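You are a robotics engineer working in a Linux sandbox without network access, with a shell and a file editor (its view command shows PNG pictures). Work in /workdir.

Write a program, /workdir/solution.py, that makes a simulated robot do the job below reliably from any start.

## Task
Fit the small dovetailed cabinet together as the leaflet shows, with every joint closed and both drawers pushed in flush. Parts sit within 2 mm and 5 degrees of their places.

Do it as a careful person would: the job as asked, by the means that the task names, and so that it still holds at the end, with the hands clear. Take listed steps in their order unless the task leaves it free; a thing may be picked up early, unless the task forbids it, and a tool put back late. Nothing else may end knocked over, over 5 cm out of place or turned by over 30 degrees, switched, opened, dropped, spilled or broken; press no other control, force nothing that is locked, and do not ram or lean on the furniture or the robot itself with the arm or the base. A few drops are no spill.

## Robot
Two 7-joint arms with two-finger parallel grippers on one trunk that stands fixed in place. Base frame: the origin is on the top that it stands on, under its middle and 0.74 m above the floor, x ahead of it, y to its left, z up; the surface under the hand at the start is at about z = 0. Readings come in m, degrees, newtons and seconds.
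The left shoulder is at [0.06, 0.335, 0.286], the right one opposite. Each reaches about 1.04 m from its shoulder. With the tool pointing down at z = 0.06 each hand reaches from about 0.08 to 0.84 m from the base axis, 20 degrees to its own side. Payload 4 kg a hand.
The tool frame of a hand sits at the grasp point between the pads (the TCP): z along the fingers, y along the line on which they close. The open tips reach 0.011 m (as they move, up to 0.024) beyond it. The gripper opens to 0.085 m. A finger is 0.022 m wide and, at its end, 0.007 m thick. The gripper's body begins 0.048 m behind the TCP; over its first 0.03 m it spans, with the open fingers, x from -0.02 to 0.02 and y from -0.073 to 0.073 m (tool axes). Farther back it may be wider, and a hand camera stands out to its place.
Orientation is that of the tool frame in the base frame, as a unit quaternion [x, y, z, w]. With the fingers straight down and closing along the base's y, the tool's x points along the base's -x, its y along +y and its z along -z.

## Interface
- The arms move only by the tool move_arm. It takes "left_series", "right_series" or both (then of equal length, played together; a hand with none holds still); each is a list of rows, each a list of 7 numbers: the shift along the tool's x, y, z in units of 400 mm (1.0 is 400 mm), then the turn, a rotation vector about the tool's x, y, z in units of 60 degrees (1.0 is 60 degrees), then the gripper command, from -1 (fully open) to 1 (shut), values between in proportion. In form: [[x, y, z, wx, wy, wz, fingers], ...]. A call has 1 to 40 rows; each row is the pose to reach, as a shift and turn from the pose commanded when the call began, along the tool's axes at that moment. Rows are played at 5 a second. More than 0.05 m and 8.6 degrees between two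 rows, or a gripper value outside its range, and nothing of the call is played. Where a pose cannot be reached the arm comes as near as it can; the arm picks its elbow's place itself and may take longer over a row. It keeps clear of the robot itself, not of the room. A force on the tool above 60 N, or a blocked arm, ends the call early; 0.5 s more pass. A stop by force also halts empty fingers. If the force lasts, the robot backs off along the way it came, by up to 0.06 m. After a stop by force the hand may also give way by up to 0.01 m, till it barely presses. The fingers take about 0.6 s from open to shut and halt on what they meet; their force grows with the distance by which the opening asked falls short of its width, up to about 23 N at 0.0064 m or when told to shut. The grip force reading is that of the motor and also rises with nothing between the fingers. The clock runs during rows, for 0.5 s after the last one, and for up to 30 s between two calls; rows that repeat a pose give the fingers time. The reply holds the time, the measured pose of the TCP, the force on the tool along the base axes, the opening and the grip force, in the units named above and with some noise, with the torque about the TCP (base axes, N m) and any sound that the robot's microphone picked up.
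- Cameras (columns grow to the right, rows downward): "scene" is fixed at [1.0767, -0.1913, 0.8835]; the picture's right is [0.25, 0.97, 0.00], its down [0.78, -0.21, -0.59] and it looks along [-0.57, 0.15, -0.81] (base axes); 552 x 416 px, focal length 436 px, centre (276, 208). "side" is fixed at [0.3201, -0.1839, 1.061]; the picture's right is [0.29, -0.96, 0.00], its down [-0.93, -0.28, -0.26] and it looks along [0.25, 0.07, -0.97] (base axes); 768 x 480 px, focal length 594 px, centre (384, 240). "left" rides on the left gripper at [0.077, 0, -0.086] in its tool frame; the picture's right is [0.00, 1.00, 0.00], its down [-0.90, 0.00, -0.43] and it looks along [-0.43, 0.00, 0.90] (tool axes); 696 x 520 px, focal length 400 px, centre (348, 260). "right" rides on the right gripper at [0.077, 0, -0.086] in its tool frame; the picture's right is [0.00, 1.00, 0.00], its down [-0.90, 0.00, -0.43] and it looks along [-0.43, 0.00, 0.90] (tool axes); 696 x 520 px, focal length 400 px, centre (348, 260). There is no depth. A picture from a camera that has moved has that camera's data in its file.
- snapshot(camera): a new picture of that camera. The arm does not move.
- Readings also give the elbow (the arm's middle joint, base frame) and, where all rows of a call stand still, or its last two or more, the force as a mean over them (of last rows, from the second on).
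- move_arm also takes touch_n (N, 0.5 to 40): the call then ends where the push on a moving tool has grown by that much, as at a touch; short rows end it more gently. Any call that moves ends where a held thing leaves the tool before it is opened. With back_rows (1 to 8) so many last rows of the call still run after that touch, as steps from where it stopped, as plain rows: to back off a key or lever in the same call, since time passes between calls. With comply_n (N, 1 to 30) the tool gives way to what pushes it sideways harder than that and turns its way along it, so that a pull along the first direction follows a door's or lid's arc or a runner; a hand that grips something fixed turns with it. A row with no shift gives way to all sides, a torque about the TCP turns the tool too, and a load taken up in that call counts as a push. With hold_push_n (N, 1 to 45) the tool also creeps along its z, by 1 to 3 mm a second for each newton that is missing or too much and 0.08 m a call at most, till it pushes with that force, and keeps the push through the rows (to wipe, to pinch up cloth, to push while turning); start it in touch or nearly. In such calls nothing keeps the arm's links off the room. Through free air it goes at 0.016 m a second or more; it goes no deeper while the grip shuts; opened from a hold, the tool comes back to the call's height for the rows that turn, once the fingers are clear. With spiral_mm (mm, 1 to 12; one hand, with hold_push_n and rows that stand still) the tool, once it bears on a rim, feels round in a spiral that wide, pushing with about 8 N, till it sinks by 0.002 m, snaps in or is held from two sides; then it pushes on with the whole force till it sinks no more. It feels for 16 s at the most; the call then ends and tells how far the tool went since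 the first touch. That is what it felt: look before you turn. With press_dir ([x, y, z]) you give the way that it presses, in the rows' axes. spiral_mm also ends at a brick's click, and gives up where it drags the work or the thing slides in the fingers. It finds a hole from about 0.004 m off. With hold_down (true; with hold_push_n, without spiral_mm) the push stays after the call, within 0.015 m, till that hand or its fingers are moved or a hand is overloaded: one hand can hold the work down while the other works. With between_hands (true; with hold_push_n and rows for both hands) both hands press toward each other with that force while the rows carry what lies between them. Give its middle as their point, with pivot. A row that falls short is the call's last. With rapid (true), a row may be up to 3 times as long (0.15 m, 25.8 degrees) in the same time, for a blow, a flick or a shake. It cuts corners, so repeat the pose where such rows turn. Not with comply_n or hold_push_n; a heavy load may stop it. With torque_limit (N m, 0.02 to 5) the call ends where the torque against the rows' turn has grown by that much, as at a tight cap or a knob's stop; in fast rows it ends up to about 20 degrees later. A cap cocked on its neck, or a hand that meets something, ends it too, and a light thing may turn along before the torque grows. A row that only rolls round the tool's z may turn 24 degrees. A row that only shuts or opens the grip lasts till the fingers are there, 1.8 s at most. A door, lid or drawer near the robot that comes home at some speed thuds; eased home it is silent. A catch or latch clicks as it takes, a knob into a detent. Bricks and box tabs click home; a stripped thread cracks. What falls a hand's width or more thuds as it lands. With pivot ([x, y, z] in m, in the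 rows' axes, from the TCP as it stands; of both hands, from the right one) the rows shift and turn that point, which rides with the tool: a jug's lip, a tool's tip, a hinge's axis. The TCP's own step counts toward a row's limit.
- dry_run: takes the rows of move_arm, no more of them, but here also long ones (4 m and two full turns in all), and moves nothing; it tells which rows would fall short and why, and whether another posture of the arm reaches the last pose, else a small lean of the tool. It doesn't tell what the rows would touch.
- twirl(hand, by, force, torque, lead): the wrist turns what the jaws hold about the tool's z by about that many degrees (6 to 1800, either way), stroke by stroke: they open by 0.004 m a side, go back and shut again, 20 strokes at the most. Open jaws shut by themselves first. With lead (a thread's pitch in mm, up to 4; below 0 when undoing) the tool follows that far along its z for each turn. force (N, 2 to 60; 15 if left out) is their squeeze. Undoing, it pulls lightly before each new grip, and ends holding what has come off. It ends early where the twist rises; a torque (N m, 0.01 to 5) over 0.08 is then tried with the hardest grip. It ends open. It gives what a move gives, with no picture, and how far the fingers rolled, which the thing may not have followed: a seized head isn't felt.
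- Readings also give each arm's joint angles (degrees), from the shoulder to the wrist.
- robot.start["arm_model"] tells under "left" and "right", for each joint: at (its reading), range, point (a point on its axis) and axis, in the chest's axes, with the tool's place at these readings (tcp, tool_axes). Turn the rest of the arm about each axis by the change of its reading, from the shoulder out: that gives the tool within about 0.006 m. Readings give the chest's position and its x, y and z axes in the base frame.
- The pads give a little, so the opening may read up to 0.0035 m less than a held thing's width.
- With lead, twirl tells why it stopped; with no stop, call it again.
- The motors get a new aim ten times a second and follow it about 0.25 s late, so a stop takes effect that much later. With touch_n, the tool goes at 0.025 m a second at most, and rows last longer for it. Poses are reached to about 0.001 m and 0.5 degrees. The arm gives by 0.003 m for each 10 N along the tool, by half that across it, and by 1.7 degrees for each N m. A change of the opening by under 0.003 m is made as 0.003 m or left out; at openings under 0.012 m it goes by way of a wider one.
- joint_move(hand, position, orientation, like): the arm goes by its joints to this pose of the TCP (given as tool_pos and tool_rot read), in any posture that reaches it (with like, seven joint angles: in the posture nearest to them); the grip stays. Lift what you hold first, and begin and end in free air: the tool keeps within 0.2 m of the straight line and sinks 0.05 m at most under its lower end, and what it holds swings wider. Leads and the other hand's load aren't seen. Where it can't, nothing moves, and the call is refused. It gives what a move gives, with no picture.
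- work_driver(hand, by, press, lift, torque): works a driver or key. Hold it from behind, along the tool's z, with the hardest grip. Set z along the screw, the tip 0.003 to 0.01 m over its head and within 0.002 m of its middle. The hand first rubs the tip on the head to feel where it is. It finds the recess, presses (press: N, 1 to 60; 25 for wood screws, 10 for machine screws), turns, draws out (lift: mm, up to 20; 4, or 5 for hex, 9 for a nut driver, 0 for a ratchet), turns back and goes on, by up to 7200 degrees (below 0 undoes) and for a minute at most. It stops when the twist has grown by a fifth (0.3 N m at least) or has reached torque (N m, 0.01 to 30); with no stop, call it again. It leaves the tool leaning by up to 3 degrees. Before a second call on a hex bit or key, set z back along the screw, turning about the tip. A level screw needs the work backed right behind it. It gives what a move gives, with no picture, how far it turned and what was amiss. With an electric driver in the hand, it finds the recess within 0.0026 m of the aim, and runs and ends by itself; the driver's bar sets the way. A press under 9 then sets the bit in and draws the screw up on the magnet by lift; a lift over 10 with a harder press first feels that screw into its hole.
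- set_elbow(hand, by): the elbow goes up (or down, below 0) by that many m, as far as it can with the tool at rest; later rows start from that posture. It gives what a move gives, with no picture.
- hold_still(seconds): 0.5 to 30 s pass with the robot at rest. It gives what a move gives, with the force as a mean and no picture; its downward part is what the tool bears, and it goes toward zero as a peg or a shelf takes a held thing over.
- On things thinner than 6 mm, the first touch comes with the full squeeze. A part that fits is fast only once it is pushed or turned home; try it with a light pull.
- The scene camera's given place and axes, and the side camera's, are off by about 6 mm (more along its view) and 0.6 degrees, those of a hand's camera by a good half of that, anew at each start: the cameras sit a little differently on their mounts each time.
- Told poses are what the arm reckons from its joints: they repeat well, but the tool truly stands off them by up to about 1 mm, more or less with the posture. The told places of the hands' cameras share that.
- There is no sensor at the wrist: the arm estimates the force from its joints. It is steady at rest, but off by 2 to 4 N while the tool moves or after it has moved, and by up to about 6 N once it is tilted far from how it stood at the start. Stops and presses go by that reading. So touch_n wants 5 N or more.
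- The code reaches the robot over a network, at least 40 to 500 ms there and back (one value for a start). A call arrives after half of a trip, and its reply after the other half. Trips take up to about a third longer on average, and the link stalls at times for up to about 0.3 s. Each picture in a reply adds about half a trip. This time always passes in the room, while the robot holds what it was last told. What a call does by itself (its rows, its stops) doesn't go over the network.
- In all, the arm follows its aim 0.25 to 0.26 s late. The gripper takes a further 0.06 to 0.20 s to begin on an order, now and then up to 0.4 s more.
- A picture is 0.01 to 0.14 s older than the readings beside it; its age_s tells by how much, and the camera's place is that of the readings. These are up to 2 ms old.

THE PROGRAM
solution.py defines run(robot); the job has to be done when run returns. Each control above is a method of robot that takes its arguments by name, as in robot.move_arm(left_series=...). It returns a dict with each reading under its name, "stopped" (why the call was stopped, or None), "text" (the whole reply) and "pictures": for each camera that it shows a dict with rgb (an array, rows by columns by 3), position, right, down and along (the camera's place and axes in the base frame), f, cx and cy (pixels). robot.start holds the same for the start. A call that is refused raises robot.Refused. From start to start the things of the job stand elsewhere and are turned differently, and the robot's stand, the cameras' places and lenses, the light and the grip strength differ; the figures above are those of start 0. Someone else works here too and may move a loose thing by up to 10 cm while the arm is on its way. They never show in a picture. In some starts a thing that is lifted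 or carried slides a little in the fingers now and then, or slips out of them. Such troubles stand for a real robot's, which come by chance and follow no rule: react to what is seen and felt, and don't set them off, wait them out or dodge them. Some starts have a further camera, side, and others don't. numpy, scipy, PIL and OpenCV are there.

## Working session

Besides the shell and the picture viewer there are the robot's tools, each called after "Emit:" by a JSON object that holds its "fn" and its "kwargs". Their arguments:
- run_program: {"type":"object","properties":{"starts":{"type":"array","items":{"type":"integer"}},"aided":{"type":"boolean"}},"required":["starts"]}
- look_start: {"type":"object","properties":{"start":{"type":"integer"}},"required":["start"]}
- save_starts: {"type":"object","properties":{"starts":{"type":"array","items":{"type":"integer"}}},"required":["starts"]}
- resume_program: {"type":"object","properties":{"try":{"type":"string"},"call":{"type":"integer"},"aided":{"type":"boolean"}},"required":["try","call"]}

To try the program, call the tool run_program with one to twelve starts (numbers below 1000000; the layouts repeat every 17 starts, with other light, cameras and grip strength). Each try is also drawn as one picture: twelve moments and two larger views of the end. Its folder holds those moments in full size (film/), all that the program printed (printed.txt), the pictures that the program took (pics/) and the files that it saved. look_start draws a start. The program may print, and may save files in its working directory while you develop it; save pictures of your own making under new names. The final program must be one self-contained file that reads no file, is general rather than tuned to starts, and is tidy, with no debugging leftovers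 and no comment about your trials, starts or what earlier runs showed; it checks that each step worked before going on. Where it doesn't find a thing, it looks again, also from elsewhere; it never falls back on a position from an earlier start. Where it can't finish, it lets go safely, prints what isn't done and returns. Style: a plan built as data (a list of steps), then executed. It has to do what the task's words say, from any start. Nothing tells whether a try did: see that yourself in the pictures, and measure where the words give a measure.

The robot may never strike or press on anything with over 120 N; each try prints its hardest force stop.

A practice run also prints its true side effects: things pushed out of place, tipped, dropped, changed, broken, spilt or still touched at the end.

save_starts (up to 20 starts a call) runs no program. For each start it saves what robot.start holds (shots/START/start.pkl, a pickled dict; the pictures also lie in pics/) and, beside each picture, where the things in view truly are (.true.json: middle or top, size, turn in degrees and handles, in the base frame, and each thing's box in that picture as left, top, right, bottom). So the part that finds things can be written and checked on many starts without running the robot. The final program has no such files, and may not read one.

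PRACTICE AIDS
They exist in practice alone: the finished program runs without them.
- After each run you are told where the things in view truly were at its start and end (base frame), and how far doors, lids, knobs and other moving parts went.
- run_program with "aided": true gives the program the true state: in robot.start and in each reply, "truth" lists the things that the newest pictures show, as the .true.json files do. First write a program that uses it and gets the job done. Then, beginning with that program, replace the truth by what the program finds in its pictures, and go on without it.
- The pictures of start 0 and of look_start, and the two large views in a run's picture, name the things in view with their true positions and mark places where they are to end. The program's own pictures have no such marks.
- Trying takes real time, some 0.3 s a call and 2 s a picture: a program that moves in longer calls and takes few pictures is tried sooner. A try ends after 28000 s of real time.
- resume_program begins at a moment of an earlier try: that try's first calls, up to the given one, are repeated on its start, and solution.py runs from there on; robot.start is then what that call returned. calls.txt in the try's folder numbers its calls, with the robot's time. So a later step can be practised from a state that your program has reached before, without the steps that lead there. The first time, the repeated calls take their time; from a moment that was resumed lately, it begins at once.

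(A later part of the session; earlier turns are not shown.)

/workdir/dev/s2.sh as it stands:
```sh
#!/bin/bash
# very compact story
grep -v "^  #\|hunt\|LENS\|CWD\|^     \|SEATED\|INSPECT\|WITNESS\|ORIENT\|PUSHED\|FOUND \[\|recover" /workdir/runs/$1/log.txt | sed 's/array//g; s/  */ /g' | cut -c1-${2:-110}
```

Emit:
{"fn": "run_program", "kwargs": {"starts": [174,175,176,177,178,179,180,181,182,183,184,186]}}

```text
start 174: the program ran to its end; ended at 681 s after 361 calls; force stops 0; side effects: none; picture: runs/033_start174/film.png
truly, at the start (base frame, m): cabinet top middle [0.158, -0.051, 0.005], turned -112.0 degrees; cabinet side middle [0.215, 0.305, 0.036], turned 90.0 degrees; small drawer middle [0.431, 0.109, 0.02], turned 135.0 degrees; cabinet side middle [0.215, 0.195, 0.036], turned -90.0 degrees; small drawer middle [0.378, -0.168, 0.02], turned 71.0 degrees; divider middle [0.215, 0.25, 0.029], turned -90.0 degrees; back panel middle [0.367, 0.25, 0.028], turned -90.0 degrees; cabinet handle middle [0.221, 0.381, 0.015], turned 81.0 degrees; leaflet middle [0.623, -0.098, 0.133], turned -90.0 degrees; cabinet bottom middle [0.295, 0.02, 0.014], turned -90.0 degrees
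truly, at the end (base frame, m): cabinet top middle [0.295, 0.02, 0.064], turned -91.0 degrees; cabinet side middle [0.296, 0.085, 0.039], turned 90.0 degrees; small drawer middle [0.284, -0.012, 0.039], turned -90.0 degrees; cabinet side middle [0.295, -0.045, 0.039], turned -91.0 degrees; small drawer middle [0.283, 0.052, 0.039], turned -90.0 degrees; divider middle [0.29, 0.02, 0.039], turned -90.0 degrees; back panel middle [0.317, 0.02, 0.039], turned -90.0 degrees; cabinet handle middle [0.295, 0.02, 0.077], turned 89.0 degrees
real 1158 cpu 155 ['Trouble: the drawer slipped out of the right hand.', 'Trouble: the drawer slipped out of the right hand.', 'Trouble: the drawer is not where it was seen.', 'The cabinet is together.']

start 175: the program ran to its end; ended at 663 s after 329 calls; force stops 0; side effects: none; picture: runs/033_start175/film.png
truly, at the start (base frame, m): cabinet top middle [0.293, -0.15, 0.005], turned 42.0 degrees; cabinet side middle [0.165, 0.305, 0.036], turned 90.0 degrees; small drawer middle [0.166, -0.302, 0.02], turned 163.0 degrees; cabinet side middle [0.165, 0.195, 0.036], turned -90.0 degrees; small drawer middle [0.135, -0.113, 0.02], turned -159.0 degrees; divider middle [0.165, 0.25, 0.029], turned -90.0 degrees; back panel middle [0.317, 0.25, 0.028], turned -90.0 degrees; cabinet handle middle [0.137, -0.019, 0.015], turned -44.0 degrees; leaflet middle [0.582, 0.021, 0.133], turned -90.0 degrees
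truly, at the end (base frame, m): cabinet top middle [0.246, 0.021, 0.064], turned -90.0 degrees; cabinet side middle [0.246, 0.086, 0.039], turned 89.0 degrees; small drawer middle [0.234, 0.053, 0.039], turned -90.0 degrees; cabinet side middle [0.245, -0.045, 0.039], turned -90.0 degrees; small drawer middle [0.234, -0.011, 0.039], turned -90.0 degrees; divider middle [0.24, 0.021, 0.039], turned -90.0 degrees; back panel middle [0.267, 0.02, 0.039], turned -90.0 degrees; cabinet handle middle [0.246, 0.021, 0.077], turned -91.0 degrees
real 1074 cpu 104 ['The cabinet is together.']

start 176: the program ran to its end; ended at 923 s after 436 calls; force stops 0; side effects: none; picture: runs/033_start176/film.png
truly, at the start (base frame, m): cabinet top middle [0.352, -0.079, 0.005], turned -160.0 degrees; cabinet side middle [0.215, 0.355, 0.036], turned 90.0 degrees; small drawer middle [0.085, -0.183, 0.02], turned -138.0 degrees; cabinet side middle [0.215, 0.245, 0.036], turned -90.0 degrees; small drawer middle [0.201, -0.214, 0.02], turned -178.0 degrees; divider middle [0.215, 0.3, 0.029], turned -90.0 degrees; back panel middle [0.367, 0.3, 0.028], turned -90.0 degrees; cabinet handle middle [0.177, 0.019, 0.015], turned -22.0 degrees; leaflet middle [0.581, 0.095, 0.133], turned -88.0 degrees; cabinet bottom middle [0.295, 0.07, 0.014], turned -90.0 degrees
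truly, at the end (base frame, m): cabinet top middle [0.295, 0.07, 0.064], turned -90.0 degrees; cabinet side middle [0.295, 0.135, 0.039], turned 90.0 degrees; small drawer middle [0.283, 0.037, 0.039], turned -90.0 degrees; cabinet side middle [0.295, 0.005, 0.039], turned -90.0 degrees; small drawer middle [0.283, 0.101, 0.039], turned -90.0 degrees; divider middle [0.289, 0.07, 0.039], turned -90.0 degrees; back panel middle [0.317, 0.069, 0.039], turned -90.0 degrees; cabinet handle middle [0.295, 0.07, 0.077], turned 90.0 degrees
real 1427 cpu 176 ['Trouble: the side slipped out of the right hand.', 'Trouble: the top slipped out of the left hand.', 'The cabinet is together.']

start 177: the program ran to its end; ended at 595 s after 310 calls; force stops 0; side effects: none; picture: runs/033_start177/film.png
truly, at the start (base frame, m): cabinet top middle [0.206, -0.044, 0.005], turned -151.0 degrees; cabinet side middle [0.755, 0.035, 0.036], turned 0.0 degrees; small drawer middle [0.29, -0.16, 0.02], turned -71.0 degrees; cabinet side middle [0.645, 0.035, 0.036], turned -180.0 degrees; small drawer middle [0.223, 0.136, 0.02], turned -152.0 degrees; divider middle [0.7, 0.035, 0.029], turned -180.0 degrees; back panel middle [0.7, -0.117, 0.028], turned -180.0 degrees; cabinet handle middle [0.631, 0.107, 0.015], turned 171.0 degrees; leaflet middle [0.589, -0.329, 0.133], turned -179.0 degrees; cabinet bottom middle [0.47, -0.045, 0.014], turned 180.0 degrees
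truly, at the end (base frame, m): cabinet top middle [0.471, -0.045, 0.064], turned -179.0 degrees; cabinet side middle [0.536, -0.044, 0.039], turned 0.0 degrees; small drawer middle [0.502, -0.033, 0.039], turned -180.0 degrees; cabinet side middle [0.406, -0.045, 0.039], turned -179.0 degrees; small drawer middle [0.438, -0.034, 0.039], turned -179.0 degrees; divider middle [0.47, -0.039, 0.039], turned -179.0 degrees; back panel middle [0.471, -0.066, 0.039], turned -180.0 degrees; cabinet handle middle [0.471, -0.045, 0.077], turned -179.0 degrees
real 974 cpu 95 ['The cabinet is together.']

start 178: the program ran to its end; ended at 859 s after 369 calls; force stops 0; side effects: none; picture: runs/033_start178/film.png
truly, at the start (base frame, m): cabinet top middle [0.936, -0.066, 0.005], turned -99.0 degrees; cabinet side middle [0.295, -0.085, 0.036], turned 180.0 degrees; small drawer middle [0.551, 0.087, 0.02], turned 11.0 degrees; cabinet side middle [0.405, -0.085, 0.036], turned 0.0 degrees; small drawer middle [0.718, 0.022, 0.02], turned 77.0 degrees; divider middle [0.35, -0.085, 0.029], turned 0.0 degrees; back panel middle [0.35, 0.067, 0.028], turned 0.0 degrees; cabinet handle middle [0.451, -0.097, 0.015], turned -70.0 degrees; cabinet bottom middle [0.58, -0.005, 0.014], turned 0.0 degrees; leaflet middle [0.691, 0.285, 0.133], turned -12.0 degrees
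truly, at the end (base frame, m): cabinet top middle [0.581, -0.005, 0.064], turned 0.0 degrees; cabinet side middle [0.515, -0.005, 0.039], turned -180.0 degrees; small drawer middle [0.612, -0.016, 0.039], turned 0.0 degrees; cabinet side middle [0.646, -0.004, 0.039], turned 0.0 degrees; small drawer middle [0.549, -0.017, 0.039], turned 0.0 degrees; divider middle [0.581, -0.01, 0.039], turned 0.0 degrees; back panel middle [0.581, 0.017, 0.039], turned 0.0 degrees; cabinet handle middle [0.581, -0.005, 0.077], turned 0.0 degrees
real 1411 cpu 199 ['The cabinet is together.']

start 179: the program ran to its end; ended at 550 s after 302 calls; force stops 0; side effects: none; picture: runs/033_start179/film.png
truly, at the start (base frame, m): cabinet top middle [0.236, -0.146, 0.005], turned -162.0 degrees; cabinet side middle [0.265, 0.355, 0.036], turned 90.0 degrees; small drawer middle [0.197, -0.012, 0.02], turned -25.0 degrees; cabinet side middle [0.265, 0.245, 0.036], turned -90.0 degrees; small drawer middle [0.461, 0.019, 0.02], turned 80.0 degrees; divider middle [0.265, 0.3, 0.029], turned -90.0 degrees; back panel middle [0.417, 0.3, 0.028], turned -90.0 degrees; cabinet handle middle [0.47, 0.166, 0.015], turned -173.0 degrees; leaflet middle [0.658, 0.045, 0.133], turned -93.0 degrees; cabinet bottom middle [0.345, 0.07, 0.014], turned -90.0 degrees
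truly, at the end (base frame, m): cabinet top middle [0.345, 0.071, 0.064], turned -90.0 degrees; cabinet side middle [0.346, 0.136, 0.039], turned 90.0 degrees; small drawer middle [0.334, 0.102, 0.039], turned -90.0 degrees; cabinet side middle [0.345, 0.005, 0.039], turned -90.0 degrees; small drawer middle [0.333, 0.038, 0.039], turned -90.0 degrees; divider middle [0.34, 0.07, 0.039], turned -90.0 degrees; back panel middle [0.367, 0.07, 0.039], turned -90.0 degrees; cabinet handle middle [0.345, 0.071, 0.077], turned 90.0 degrees
real 902 cpu 91 ['The cabinet is together.']

start 180: the program ran to its end; ended at 681 s after 353 calls; force stops 0; side effects: none; picture: runs/033_start180/film.png
truly, at the start (base frame, m): cabinet top middle [0.392, -0.115, 0.005], turned 85.0 degrees; cabinet side middle [0.215, 0.255, 0.036], turned 90.0 degrees; small drawer middle [0.305, -0.245, 0.02], turned 146.0 degrees; cabinet side middle [0.215, 0.145, 0.036], turned -90.0 degrees; small drawer middle [0.183, -0.261, 0.02], turned 114.0 degrees; divider middle [0.215, 0.2, 0.029], turned -90.0 degrees; back panel middle [0.367, 0.2, 0.028], turned -90.0 degrees; cabinet handle middle [0.163, -0.091, 0.015], turned 151.0 degrees; leaflet middle [0.601, -0.054, 0.133], turned -91.0 degrees; cabinet bottom middle [0.295, -0.03, 0.014], turned -90.0 degrees
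truly, at the end (base frame, m): cabinet top middle [0.295, -0.029, 0.064], turned -89.0 degrees; cabinet side middle [0.294, 0.036, 0.039], turned 91.0 degrees; small drawer middle [0.284, -0.062, 0.039], turned -89.0 degrees; cabinet side middle [0.296, -0.095, 0.039], turned -89.0 degrees; small drawer middle [0.282, 0.003, 0.039], turned -89.0 degrees; divider middle [0.289, -0.03, 0.039], turned -89.0 degrees; back panel middle [0.317, -0.03, 0.039], turned -89.0 degrees; cabinet handle middle [0.295, -0.029, 0.077], turned 91.0 degrees
real 1100 cpu 132 ['Trouble: the top is not where it was seen.', 'The cabinet is together.']

start 181: the program ran to its end; ended at 673 s after 322 calls; force stops 0; side effects: none; picture: runs/033_start181/film.png
truly, at the start (base frame, m): cabinet top middle [0.343, -0.21, 0.005], turned -169.0 degrees; cabinet side middle [0.215, 0.355, 0.036], turned 90.0 degrees; small drawer middle [0.123, 0.009, 0.02], turned -26.0 degrees; cabinet side middle [0.215, 0.245, 0.036], turned -90.0 degrees; small drawer middle [0.192, -0.099, 0.02], turned -54.0 degrees; divider middle [0.215, 0.3, 0.029], turned -90.0 degrees; back panel middle [0.367, 0.3, 0.028], turned -90.0 degrees; cabinet handle middle [0.427, 0.115, 0.015], turned -56.0 degrees; leaflet middle [0.63, 0.16, 0.133], turned -89.0 degrees; cabinet bottom middle [0.295, 0.07, 0.014], turned -90.0 degrees
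truly, at the end (base frame, m): cabinet top middle [0.294, 0.07, 0.064], turned -89.0 degrees; cabinet side middle [0.293, 0.135, 0.039], turned 91.0 degrees; small drawer middle [0.282, 0.101, 0.039], turned -89.0 degrees; cabinet side middle [0.295, 0.005, 0.039], turned -89.0 degrees; small drawer middle [0.283, 0.037, 0.039], turned -89.0 degrees; divider middle [0.288, 0.07, 0.039], turned -89.0 degrees; back panel middle [0.315, 0.07, 0.039], turned -89.0 degrees; cabinet handle middle [0.294, 0.07, 0.077], turned -89.0 degrees
real 1130 cpu 138 ['The cabinet is together.']

start 182: the program ran to its end; ended at 815 s after 382 calls; force stops 0; side effects: none; picture: runs/033_start182/film.png
truly, at the start (base frame, m): cabinet top middle [0.648, -0.142, 0.005], turned 14.0 degrees; cabinet side middle [0.295, -0.085, 0.036], turned 180.0 degrees; small drawer middle [0.826, -0.177, 0.02], turned 163.0 degrees; cabinet side middle [0.405, -0.085, 0.036], turned 0.0 degrees; small drawer middle [0.602, 0.135, 0.02], turned -156.0 degrees; divider middle [0.35, -0.085, 0.029], turned 0.0 degrees; back panel middle [0.35, 0.067, 0.028], turned 0.0 degrees; cabinet handle middle [0.582, -0.098, 0.015], turned -6.0 degrees; leaflet middle [0.625, 0.319, 0.133], turned 1.0 degrees; cabinet bottom middle [0.58, -0.005, 0.014], turned 0.0 degrees
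truly, at the end (base frame, m): cabinet top middle [0.581, -0.005, 0.064], turned 0.0 degrees; cabinet side middle [0.516, -0.005, 0.039], turned -180.0 degrees; small drawer middle [0.549, -0.016, 0.039], turned 1.0 degrees; cabinet side middle [0.646, -0.005, 0.039], turned 1.0 degrees; small drawer middle [0.613, -0.017, 0.039], turned 0.0 degrees; divider middle [0.581, -0.011, 0.039], turned 0.0 degrees; back panel middle [0.581, 0.017, 0.039], turned 0.0 degrees; cabinet handle middle [0.581, -0.005, 0.077], turned 0.0 degrees
real 1357 cpu 178 ['Trouble: the divider slipped out of the right hand.', 'The cabinet is together.']

start 183: the program ran to its end; ended at 922 s after 448 calls; force stops 0; side effects: none; picture: runs/033_start183/film.png
truly, at the start (base frame, m): cabinet top middle [0.131, 0.063, 0.005], turned -75.0 degrees; cabinet side middle [0.215, 0.405, 0.036], turned 90.0 degrees; small drawer middle [0.402, 0.122, 0.02], turned 67.0 degrees; cabinet side middle [0.215, 0.295, 0.036], turned -90.0 degrees; small drawer middle [0.231, -0.208, 0.02], turned 8.0 degrees; divider middle [0.215, 0.35, 0.029], turned -90.0 degrees; back panel middle [0.367, 0.35, 0.028], turned -90.0 degrees; cabinet handle middle [0.268, 0.399, 0.015], turned 96.0 degrees; leaflet middle [0.579, 0.035, 0.133], turned -91.0 degrees; cabinet bottom middle [0.295, 0.12, 0.014], turned -90.0 degrees
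truly, at the end (base frame, m): cabinet top middle [0.295, 0.12, 0.064], turned -90.0 degrees; cabinet side middle [0.295, 0.185, 0.039], turned 90.0 degrees; small drawer middle [0.283, 0.088, 0.039], turned -90.0 degrees; cabinet side middle [0.295, 0.055, 0.039], turned -90.0 degrees; small drawer middle [0.283, 0.152, 0.039], turned -90.0 degrees; divider middle [0.289, 0.12, 0.039], turned -90.0 degrees; back panel middle [0.317, 0.12, 0.039], turned -90.0 degrees; cabinet handle middle [0.295, 0.12, 0.077], turned 90.0 degrees
real 1325 cpu 171 ['Trouble: the side slipped out of the right hand.', 'Trouble: the divider slipped out of the right hand.', 'Trouble: the drawer slipped out of the left hand.', 'Trouble: the drawer slipped out of the left hand.', 'The cabinet is together.']

start 184: the program ran to its end; ended at 609 s after 307 calls; force stops 0; side effects: none; picture: runs/033_start184/film.png
truly, at the start (base frame, m): cabinet top middle [0.118, -0.128, 0.005], turned -119.0 degrees; cabinet side middle [0.165, 0.255, 0.036], turned 90.0 degrees; small drawer middle [0.338, -0.22, 0.02], turned 99.0 degrees; cabinet side middle [0.165, 0.145, 0.036], turned -90.0 degrees; small drawer middle [0.184, -0.267, 0.02], turned -96.0 degrees; divider middle [0.165, 0.2, 0.029], turned -90.0 degrees; back panel middle [0.317, 0.2, 0.028], turned -90.0 degrees; cabinet handle middle [0.087, -0.095, 0.015], turned -113.0 degrees; leaflet middle [0.546, -0.076, 0.133], turned -98.0 degrees; cabinet bottom middle [0.245, -0.03, 0.014], turned -90.0 degrees
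truly, at the end (base frame, m): cabinet top middle [0.245, -0.031, 0.064], turned -90.0 degrees; cabinet side middle [0.245, 0.035, 0.039], turned 89.0 degrees; small drawer middle [0.233, -0.063, 0.039], turned -90.0 degrees; cabinet side middle [0.245, -0.096, 0.039], turned -90.0 degrees; small drawer middle [0.233, 0.002, 0.039], turned -90.0 degrees; divider middle [0.239, -0.031, 0.039], turned -90.0 degrees; back panel middle [0.267, -0.031, 0.039], turned -90.0 degrees; cabinet handle middle [0.245, -0.031, 0.077], turned -90.0 degrees
real 1004 cpu 97 ['The cabinet is together.']

start 186: the program ran to its end; ended at 1017 s after 412 calls; force stops 0; side effects: none; picture: runs/033_start186/film.png
truly, at the start (base frame, m): cabinet top middle [0.319, -0.148, 0.005], turned -1.0 degrees; cabinet side middle [0.265, 0.355, 0.036], turned 90.0 degrees; small drawer middle [0.244, -0.32, 0.02], turned -127.0 degrees; cabinet side middle [0.265, 0.245, 0.036], turned -90.0 degrees; small drawer middle [0.181, -0.22, 0.02], turned -55.0 degrees; divider middle [0.265, 0.3, 0.029], turned -90.0 degrees; back panel middle [0.417, 0.3, 0.028], turned -90.0 degrees; cabinet handle middle [0.43, 0.017, 0.009], turned -53.0 degrees; cabinet bottom middle [0.345, 0.07, 0.014], turned -90.0 degrees; leaflet middle [0.644, 0.032, 0.133], turned -100.0 degrees
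truly, at the end (base frame, m): cabinet top middle [0.345, 0.07, 0.064], turned -90.0 degrees; cabinet side middle [0.345, 0.135, 0.039], turned 89.0 degrees; small drawer middle [0.332, 0.038, 0.039], turned -90.0 degrees; cabinet side middle [0.345, 0.004, 0.039], turned -90.0 degrees; small drawer middle [0.332, 0.102, 0.039], turned -90.0 degrees; divider middle [0.34, 0.07, 0.039], turned -90.0 degrees; back panel middle [0.367, 0.069, 0.039], turned -90.0 degrees; cabinet handle middle [0.345, 0.069, 0.077], turned 90.0 degrees
real 1494 cpu 175 ['Trouble: the fingers have no room at the handle.', 'Trouble: the drawer slipped out of the left hand.', 'Trouble: the drawer is not where it was seen.', 'The cabinet is together.']
```

```bash
cd /workdir; dev/s2.sh 033_start186 150 | tail -24; grep -n "measure handle\|^FOUND" runs/033_start186/log.txt | cut -c1-420; grep -h "CPU [0-9][0-9]" runs/033*/log.txt | sed 's/.*CPU/CPU/' | sort | uniq -c | tr '\n' ' '; for r in runs/033_*; do grep -H "STOP" $r/log.txt | grep -v "touch\|REFUSED" | cut -c1-220; done
```

```text
PICK handle left cost 133 w 72 open 85 lean 40 grip [ 1. 0. 20.] at [431. 16. 8.] 
Trouble: the fingers have no room at the handle.
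===== fit ('handle',)
PICK handle left cost 54 w 10 open 30 lean 13 grip [-2. 9. 23.] at [429. 17. 8.] DETOUR
PUTDOWN left [ 420. -120. 6. 29.58 110.4 110.4 ]
PICK handle left cost 100 w 72 open 85 lean 60 grip [-6. 0. 20.] at [ 420. -120. 6.] 
===== fit ('drawer',)
PICK drawer left cost 67 w 55 open 75 lean 0 grip [-8. 0. 25.] at [ 244. -320. 21.] 
Trouble: the drawer slipped out of the left hand.
REFOUND True drawer [ 284.03 -115.18 21.03 0.57 -0.16 -73.5 ] False
===== fit ('drawer',)
PICK drawer left cost 53 w 55 open 75 lean 31 grip [-8. 0. 27.] at [ 284. -115. 21.] 
Trouble: the drawer is not where it was seen.
REFOUND True drawer [ 212.74 -105.41 21.45 -0.01 -0.21 -70.72] False
===== fit ('drawer',)
PICK drawer left cost 66 w 55 open 75 lean 0 grip [-8. -0. 25.] at [ 213. -105. 21.] 
===== push ('drawer',)
===== fit ('drawer',)
PICK drawer left cost 85 w 55 open 75 lean 10 grip [-18. 0. 16.] at [ 182. -219. 21.] 
===== push ('drawer',)
===== inspect 
===== square 
===== withdraw 
The cabinet is together.
17:FOUND [('jig', [346.0, 69.0, -1.0], -90), ('leaflet', [644.0, 31.0, 6.0], -100), ('wide rack', [266.0, 299.0, -0.0], -90), ('long rack', [418.0, 299.0, -1.0], -90), ('top', [319.0, -149.0, 6.0], -1), ('drawer', [182.0, -221.0, 19.0], -55), ('drawer', [244.0, -322.0, 19.0], -126), ('handle', [431.0, 16.0, 8.0], 95)]
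298:     measure handle [428.37  17.82   8.46  52.12 104.6   88.11] grade 0.84 True
316:     measure handle [428.51  17.34   7.72  56.94 104.48  88.55] grade 0.85 True
335:     measure handle [428.    18.26   7.49  56.42 104.9   88.42] grade 0.79 True
339:     measure handle [428.47  17.33   9.7   55.07 107.51  85.2 ] grade 0.72 True
357:     measure handle [ 419.98 -119.54    6.26   29.94  110.19  110.17] grade 0.78 True
364:     measure handle [ 419.42 -118.64    4.87   29.52  110.43  110.43] grade 0.80 True
368:     measure handle [ 418.89 -119.45    4.68   29.65  110.3   110.37] grade 0.76 True
      1 CPU 12       1 CPU 13       2 CPU 14       2 CPU 16       1 CPU 22       2 CPU 23       1 CPU 24       1 CPU 25       1 CPU 28       1 CPU 30       1 CPU 31       1 CPU 33       1 CPU 42       1 CPU 48 runs/033_start174/log.txt:  #258 r move_  [ 395.4 -174.9   84.7] F [ 1.3 -0.3  0.6] w 1.2 t 426 STOP stopped in row 7 (right hand): the held thing left the tool; the commanded pose is now the measured one  
runs/033_start174/log.txt:  #281 r joint  [385.6 -29.5 164.2] q [50. 28. -0. 99. 14. 55. 10.] dq 6 w 0.0 t 473 STOP stopped (right hand): the held thing left the tool; the commanded pose is now the measured one EXTRA ['h
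runs/033_start176/log.txt:  #29 r joint  [295.4   9.5  92.2] q [ 54.  31.  -1. 110.   0.  38.  35.] dq 1 w 13.2 t 65 STOP stopped (right hand): the held thing left the tool; the commanded pose is now the measured one  
runs/033_start176/log.txt:  #254 l move_  [350.8 -78.8  64.4] F [-1.3  0.5 -1.6] w 23.5 t 505 STOP stopped in row 6 (left hand): the held thing left the tool; the commanded pose is now the measured one  
runs/033_start182/log.txt:  #116 r joint  [476.1 -67.3 144.8] q [30. 31. -4. 98.  5. 45. 49.] dq 34 w 0.0 t 210 STOP stopped (right hand): the held thing left the tool; the commanded pose is now the measured one EXTRA ['
runs/033_start183/log.txt:  #25 r joint  [293.6 121.8 108.5] q [62. 38. -2. 91.  1. 50. 26.] dq 12 w 0.0 t 53 STOP stopped (right hand): the held thing left the tool; the commanded pose is now the measured one  
runs/033_start183/log.txt:  #156 r move_  [213.7 350.2 118.3] F [ 0.   0.6 -2.5] w 0.0 t 298 STOP stopped in row 10 (right hand): the held thing left the tool; the commanded pose is now the measured one  
runs/033_start183/log.txt:  #358 l move_  [ 233.2 -223.    88.8] F [1.1 0.7 0.1] w 0.0 t 716 STOP stopped in row 6 (left hand): the held thing left the tool; the commanded pose is now the measured one  
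runs/033_start183/log.txt:  #381 l move_  [ 232.5 -226.    87.4] F [-1.4  1.4 -0.6] w 0.0 t 770 STOP stopped in row 6 (left hand): the held thing left the tool; the commanded pose is now the measured one  
runs/033_start186/log.txt:  #270 l joint  [283.6 -91.9 133.3] q [ 64.  31.  -2. 100.   9.  45. 118.] dq 21 w 0.0 t 620 STOP stopped (left hand): the held thing left the tool; the commanded pose is now the measured one  
```

```bash
cd /workdir && cat build.sh && wc -l src/*.py && awk 'length>130{print FILENAME": "FNR": "length}' src/*.py
```

```text
#!/bin/bash
cd /workdir
if [ "$1" = final ]; then cat src/[a-z]_*.py > solution.py; else cat src/[a-z]_*.py dev/hook.py > solution.py; fi
python3 -m py_compile solution.py
   371 src/a_shapes.py
   430 src/b_vision.py
   403 src/c_arms.py
   296 src/d_cell.py
   166 src/e_grasps.py
   207 src/f_joints.py
   404 src/g_job.py
  2277 total
```

```bash
cd /workdir && diff -ru dev/src_031 src | head -400
```

```text
diff -ru dev/src_031/a_shapes.py src/a_shapes.py
--- dev/src_031/a_shapes.py	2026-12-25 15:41:53.016478465 +0000
+++ src/a_shapes.py	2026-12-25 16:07:01.513968948 +0000
@@ -326,9 +326,14 @@
     def centre(self):
         return self.pose[:3, 3]
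 
-    def surrounds(self, point):
-        local = carry(inv(self.pose), point)
-        return ((local > self.shape.boxes[:, 0].min(0) - 3) & (local < self.shape.boxes[:, 1].max(0) + 3)).all()
+    @property
+    def underside(self):
+        """The height of its lowest corner."""
+        return carry(self.pose, self.shape.corners)[:, 2].min()
+
+    def surrounds(self, points):
+        local = carry(inv(self.pose), points)
+        return ((local > self.shape.low - 3) & (local < self.shape.high + 3)).all(1)
 
     @contextlib.contextmanager
     def moved_to(self, at):
@@ -343,13 +348,13 @@
         local = carry(inv(self.pose), np.vstack([points, eye]))
         return self.shape.hides(local[:-1], local[-1])
 
-    def overlap(self, others):
-        """The share of its surface that would lie inside other things or under the table."""
+    def could_be_among(self, others):
+        """Whether it can be real where it is: not inside the table or other things, and no drawing on the leaflet."""
         points = carry(self.levelled(), self.shape.face - 1.5 * self.shape.facing)[::3]
         inside = points[:, 2] < -1
         for other in others:
             inside |= other.shape.material_at(carry(inv(other.pose), points)) >= 0
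-        return inside.mean()
+        return inside.mean() < 0.35 and self.underside > -10 and not on_leaflet(self.centre, others)
 
     def levelled(self):
         """Its pose without any error in height and tilt."""
@@ -360,3 +365,7 @@
         return frame((*self.centre[:2], self.rest[2, 3]), (pose(rz=heading) @ self.rest)[:3, :3])
 
 
+def on_leaflet(points, things):
+    return np.any([thing.surrounds(points) for thing in things if thing.kind == 'leaflet'], axis=0)
+
+
diff -ru dev/src_031/b_vision.py src/b_vision.py
--- dev/src_031/b_vision.py	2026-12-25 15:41:53.016521715 +0000
+++ src/b_vision.py	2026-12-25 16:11:37.596322092 +0000
@@ -56,7 +56,7 @@
 
     def likeness(self):
-        """For each material a picture of how well each pixel has its colour, from 0 to 1."""
+        """For each material a picture of how well each pixel has its colour, from 0 to 1, against the bare table near by."""
         red, green, blue = np.log(cv2.GaussianBlur(self.rgb, (0, 0), 0.7) + 0.015).transpose(2, 0, 1)
         colour = np.dstack([red - green, blue - green, green])
         if self.lens.table_colour is None:
@@ -65,9 +65,12 @@
                 weights = np.exp(-np.square((shown - table) / (width * np.array([.06, .06, .5]))).sum(1))
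                 table = np.average(shown, axis=0, weights=weights + 1e-12)
             self.lens.table_colour = table
+        colour -= self.lens.table_colour
+        bare = self.free * np.exp(-np.square(colour / (.04, .04, .6)).sum(2))
+        colour[..., 2] -= cv2.blur(bare * colour[..., 2], (121, 121)) / (cv2.blur(bare, (121, 121)) + 0.05)
         glare, alike = ((self.rgb[..., :1] - 0.8) / 0.15).clip(0, 1) * GLARE, []
         for mean, spread in COLOURS.values():
-            off = colour - self.lens.table_colour - mean
+            off = colour - mean
             off -= off.clip(glare.clip(None, 0), glare.clip(0, None)) * (mean[2] > 0)
             alike.append(np.exp(-np.square(off / spread).sum(2) / 8))
         alike = np.float32(alike)
@@ -280,7 +283,7 @@
         rays = rays[rays[:, 2] < -0.28]
         points = view.pose[:3, 3] + rays * ((self.height + lift - view.pose[2, 3]) / rays[:, 2:])
         points = points[np.unique(np.round(points[:, :2] / pitch), axis=0, return_index=True)[1]]
-        return points[view.sees(points, scenery) & (norm(points, axis=1) < 1150)]
+        return points[view.sees(points, scenery) & ~on_leaflet(points, scenery) & (norm(points, axis=1) < 1150)]
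 
     def guesses(self, views, scenery, askew=False, count=5):
         """The things as they would stand at the best few distinct places: flat on the table, or else askew."""
@@ -393,23 +396,30 @@
 Find.__doc__ = """Things as pictures seem to show them: by how many more edges speak for it than against, and by what share."""
 
 
-def finds(patterns, views, scenery, askew=False, spread=(8, 8, 4, .5, .5, 5)):
-    """Each way in which one of the patterns might be in the views."""
-    def judged(things):
-        (confirmed, shown), (own, around) = edge_evidence(views, things, scenery), colour_grade(views, things, scenery)
-        confirmed *= min(1, own / 0.7) * min(1, around / 0.4) * (things[0].overlap(scenery) < 0.35)
-        return Find(confirmed - 0.4 * shown, confirmed / shown, [copy.copy(thing) for thing in things])
+def judged(views, things, scenery, weight=1.):
+    (confirmed, shown), (own, around) = edge_evidence(views, things, scenery), colour_grade(views, things, scenery)
+    confirmed *= min(1, own / 0.7) * min(1, around / 0.4) * things[0].could_be_among(scenery)
+    return Find(weight * (confirmed - 0.4 * shown), confirmed / shown, [copy.copy(thing) for thing in things])
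 
-    shakes = placings(np.random.default_rng(0).normal(0, (2.5, 2.5, 2.5, 5, 5, 5), (2000, 6)))
+
+def finds(patterns, views, scenery, spread=(8, 8, 4, .5, .5, 5)):
+    """Each way in which one of the patterns might lie level in the views."""
     for pattern in patterns:
-        for things in pattern.guesses(views, scenery, askew):
-            if askew:
-                hunt(views, things[0], things[0].pose @ shakes, (3, 3, 3, 5, 5, 5), scenery, count=2)
-                yield judged(things)
-            elif not any(other.surrounds(things[0].centre) for other in scenery):
+        for things in pattern.guesses(views, scenery):
+            if not any(other.surrounds(things[0].centre) for other in scenery):
                 for reaches in ((4, 3, 2), (14, 10, 6, 3, 2)):
                     fit(views, [Group(things, frame(things[0].centre), spread)], scenery, reaches)
-                    yield judged(things)
+                    yield judged(views, things, scenery)
+
+
+def askew_finds(patterns, views, scenery):
+    """Each way in which a single part might lie askew in the views. These count for a little less than level ones."""
+    shakes = placings(np.random.default_rng(0).normal(0, (2.5, 2.5, 2.5, 6, 6, 6), (2000, 6)))
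+    for pattern, tilted in itertools.product(patterns, (False, True)):
+        for part, in pattern.guesses(views, scenery, tilted):
+            part.rest = None
+            hunt(views, part, part.pose @ shakes, (3, 3, 3, 5, 5, 5), scenery, count=2)
+            yield judged(views, [part], scenery, weight=0.9)
 
 
 def best_of(candidates, least=0.6):
diff -ru dev/src_031/d_cell.py src/d_cell.py
--- dev/src_031/d_cell.py	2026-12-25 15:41:53.016603055 +0000
+++ src/d_cell.py	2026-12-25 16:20:46.597714827 +0000
@@ -250,7 +250,7 @@
             part.pose = guess
             candidates = list(finds(patterns, views, others))
             if not best_of(candidates, least=0.8):
-                candidates += [find._replace(support=0.9 * find.support) for find in finds(patterns, views, others, askew=True)]
+                candidates += askew_finds(patterns, views, others)
             if not (found := best_of(candidates, least=0.5)):
                 return False
             part.pose, part.rest = found[0].pose, found[0].rest
@@ -282,7 +282,7 @@
                     if (contrast := mouth_contrast(view, part.pose @ turn @ mouth.frame, mouth, self.things)) is not None:
                         contrasts[other] = contrast
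         if contrasts:
-            turn = HALF_TURNS[max(range(len(HALF_TURNS)), key=lambda index: contrasts.get(index, 0.5))]
+            turn = HALF_TURNS[max(range(len(HALF_TURNS)), key=lambda index: contrasts.get(index, 0.65))]
             part.pose, part.rest, part.oriented = part.pose @ turn, None if part.rest is None else part.rest @ turn, True
 
     def take_stock(self, *kinds):
diff -ru dev/src_031/e_grasps.py src/e_grasps.py
--- dev/src_031/e_grasps.py	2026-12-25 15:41:53.016620385 +0000
+++ src/e_grasps.py	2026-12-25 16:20:31.561685301 +0000
@@ -75,7 +75,7 @@
                 yield Pickup(cost, arm, part, grasp, opening, posture)
 
 
-def room_to_let_go(cell, part, tool, width, margin=0.5):
+def room_to_let_go(cell, part, tool, width, margin):
     way = np.array([tool @ frame(-back * Z) for back in (0, 10, 25, HOVER)])
     return all(clearance(placed(way, hand_spheres(opening)), cell.obstacles(part), cell.stand).min() > margin
                for opening in (width, min(width + 12, FULL_OPENING)))
@@ -93,15 +93,16 @@
     return spots[(norm(spots - (420, 0, 0), axis=1) + 150 * in_the_way).argsort()]
 
 
-def landings(cell, arm, part, grasp, start, rests):
+def landings(cell, arm, part, grasp, start, rests, margin=0.5):
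     """Some poses on the table in which an arm can put down what it holds by this grasp, each after its cost, best first."""
     result = []
     for rest, spot, heading in itertools.product(rests, free_spots(cell, part)[:16:2], range(0, 360, 30)):
         place = pose(*spot, rz=heading) @ rest
         tool = place @ inv(grasp.grip)
-        if len(result) < 36 and abs(tool[2, 1]) < 0.3 and tool[2, 2] < -0.45 and room_to_let_go(cell, part, tool, grasp.width):
-            if (cost := arm.stance(ends_of_reach(tool)[::-1], start)[1]) < np.inf:
-                result.append((cost, place))
+        if (len(result) < 36 and abs(tool[2, 1]) < 0.3 and tool[2, 2] < -0.45
+                and room_to_let_go(cell, part, tool, grasp.width, margin)
+                and (cost := arm.stance(ends_of_reach(tool)[::-1], start)[1]) < np.inf):
+            result.append((cost, place))
     return sorted(result, key=lambda landing: landing[0])
 
 
diff -ru dev/src_031/f_joints.py src/f_joints.py
--- dev/src_031/f_joints.py	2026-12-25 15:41:53.016653865 +0000
+++ src/f_joints.py	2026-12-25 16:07:01.519752487 +0000
@@ -95,7 +95,7 @@
         fit(views, groups, cell.things, (8, 6, 4, 3, 2, 2))
         was, (confirmed, shown) = part.pose, edge_evidence(views, [part], cell.things)
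         if confirmed < 0.8 * self.usual_grade * shown:
-            foot = frame((*part.centre[:2], carry(was, part.shape.corners)[:, 2].min()), cell.bottom.pose[:3, :3])
+            foot = frame((*part.centre[:2], part.underside), cell.bottom.pose[:3, :3])
             knocked = hunt(views, part, foot @ KNOCKS @ inv(foot) @ was, (1.5, 1.5, 1.5, 3, 3, 3), cell.things)
             if knocked * shown < confirmed + max(0.2 * shown, 2.5):
                 part.pose = was
diff -ru dev/src_031/g_job.py src/g_job.py
--- dev/src_031/g_job.py	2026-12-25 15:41:53.016636645 +0000
+++ src/g_job.py	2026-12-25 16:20:31.561916312 +0000
@@ -318,7 +318,8 @@
                 arm.back_out()
         for arm in cell.arms:
             if part := arm.held:
-                if landing := first(landings(cell, arm, part, Grasp(0, arm.grip, arm.width), arm.posture, resting(part.kind))):
+                grasp = Grasp(0, arm.grip, arm.width)
+                if landing := first(landings(cell, arm, part, grasp, arm.posture, resting(part.kind), margin=-3)):
                     self.put_down(arm, landing[1])
                 else:
                     self.set_down(arm)
@@ -329,7 +330,7 @@
     def set_down(self, arm):
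         """Put the held part straight down, whichever way up it is."""
         part = arm.held
-        self.lower(arm, pose(z=-carry(part.pose, part.shape.corners)[:, 2].min()) @ part.pose)
+        self.lower(arm, pose(z=-part.underside) @ part.pose)
         part.lose()
 
     def withdraw(self):
```

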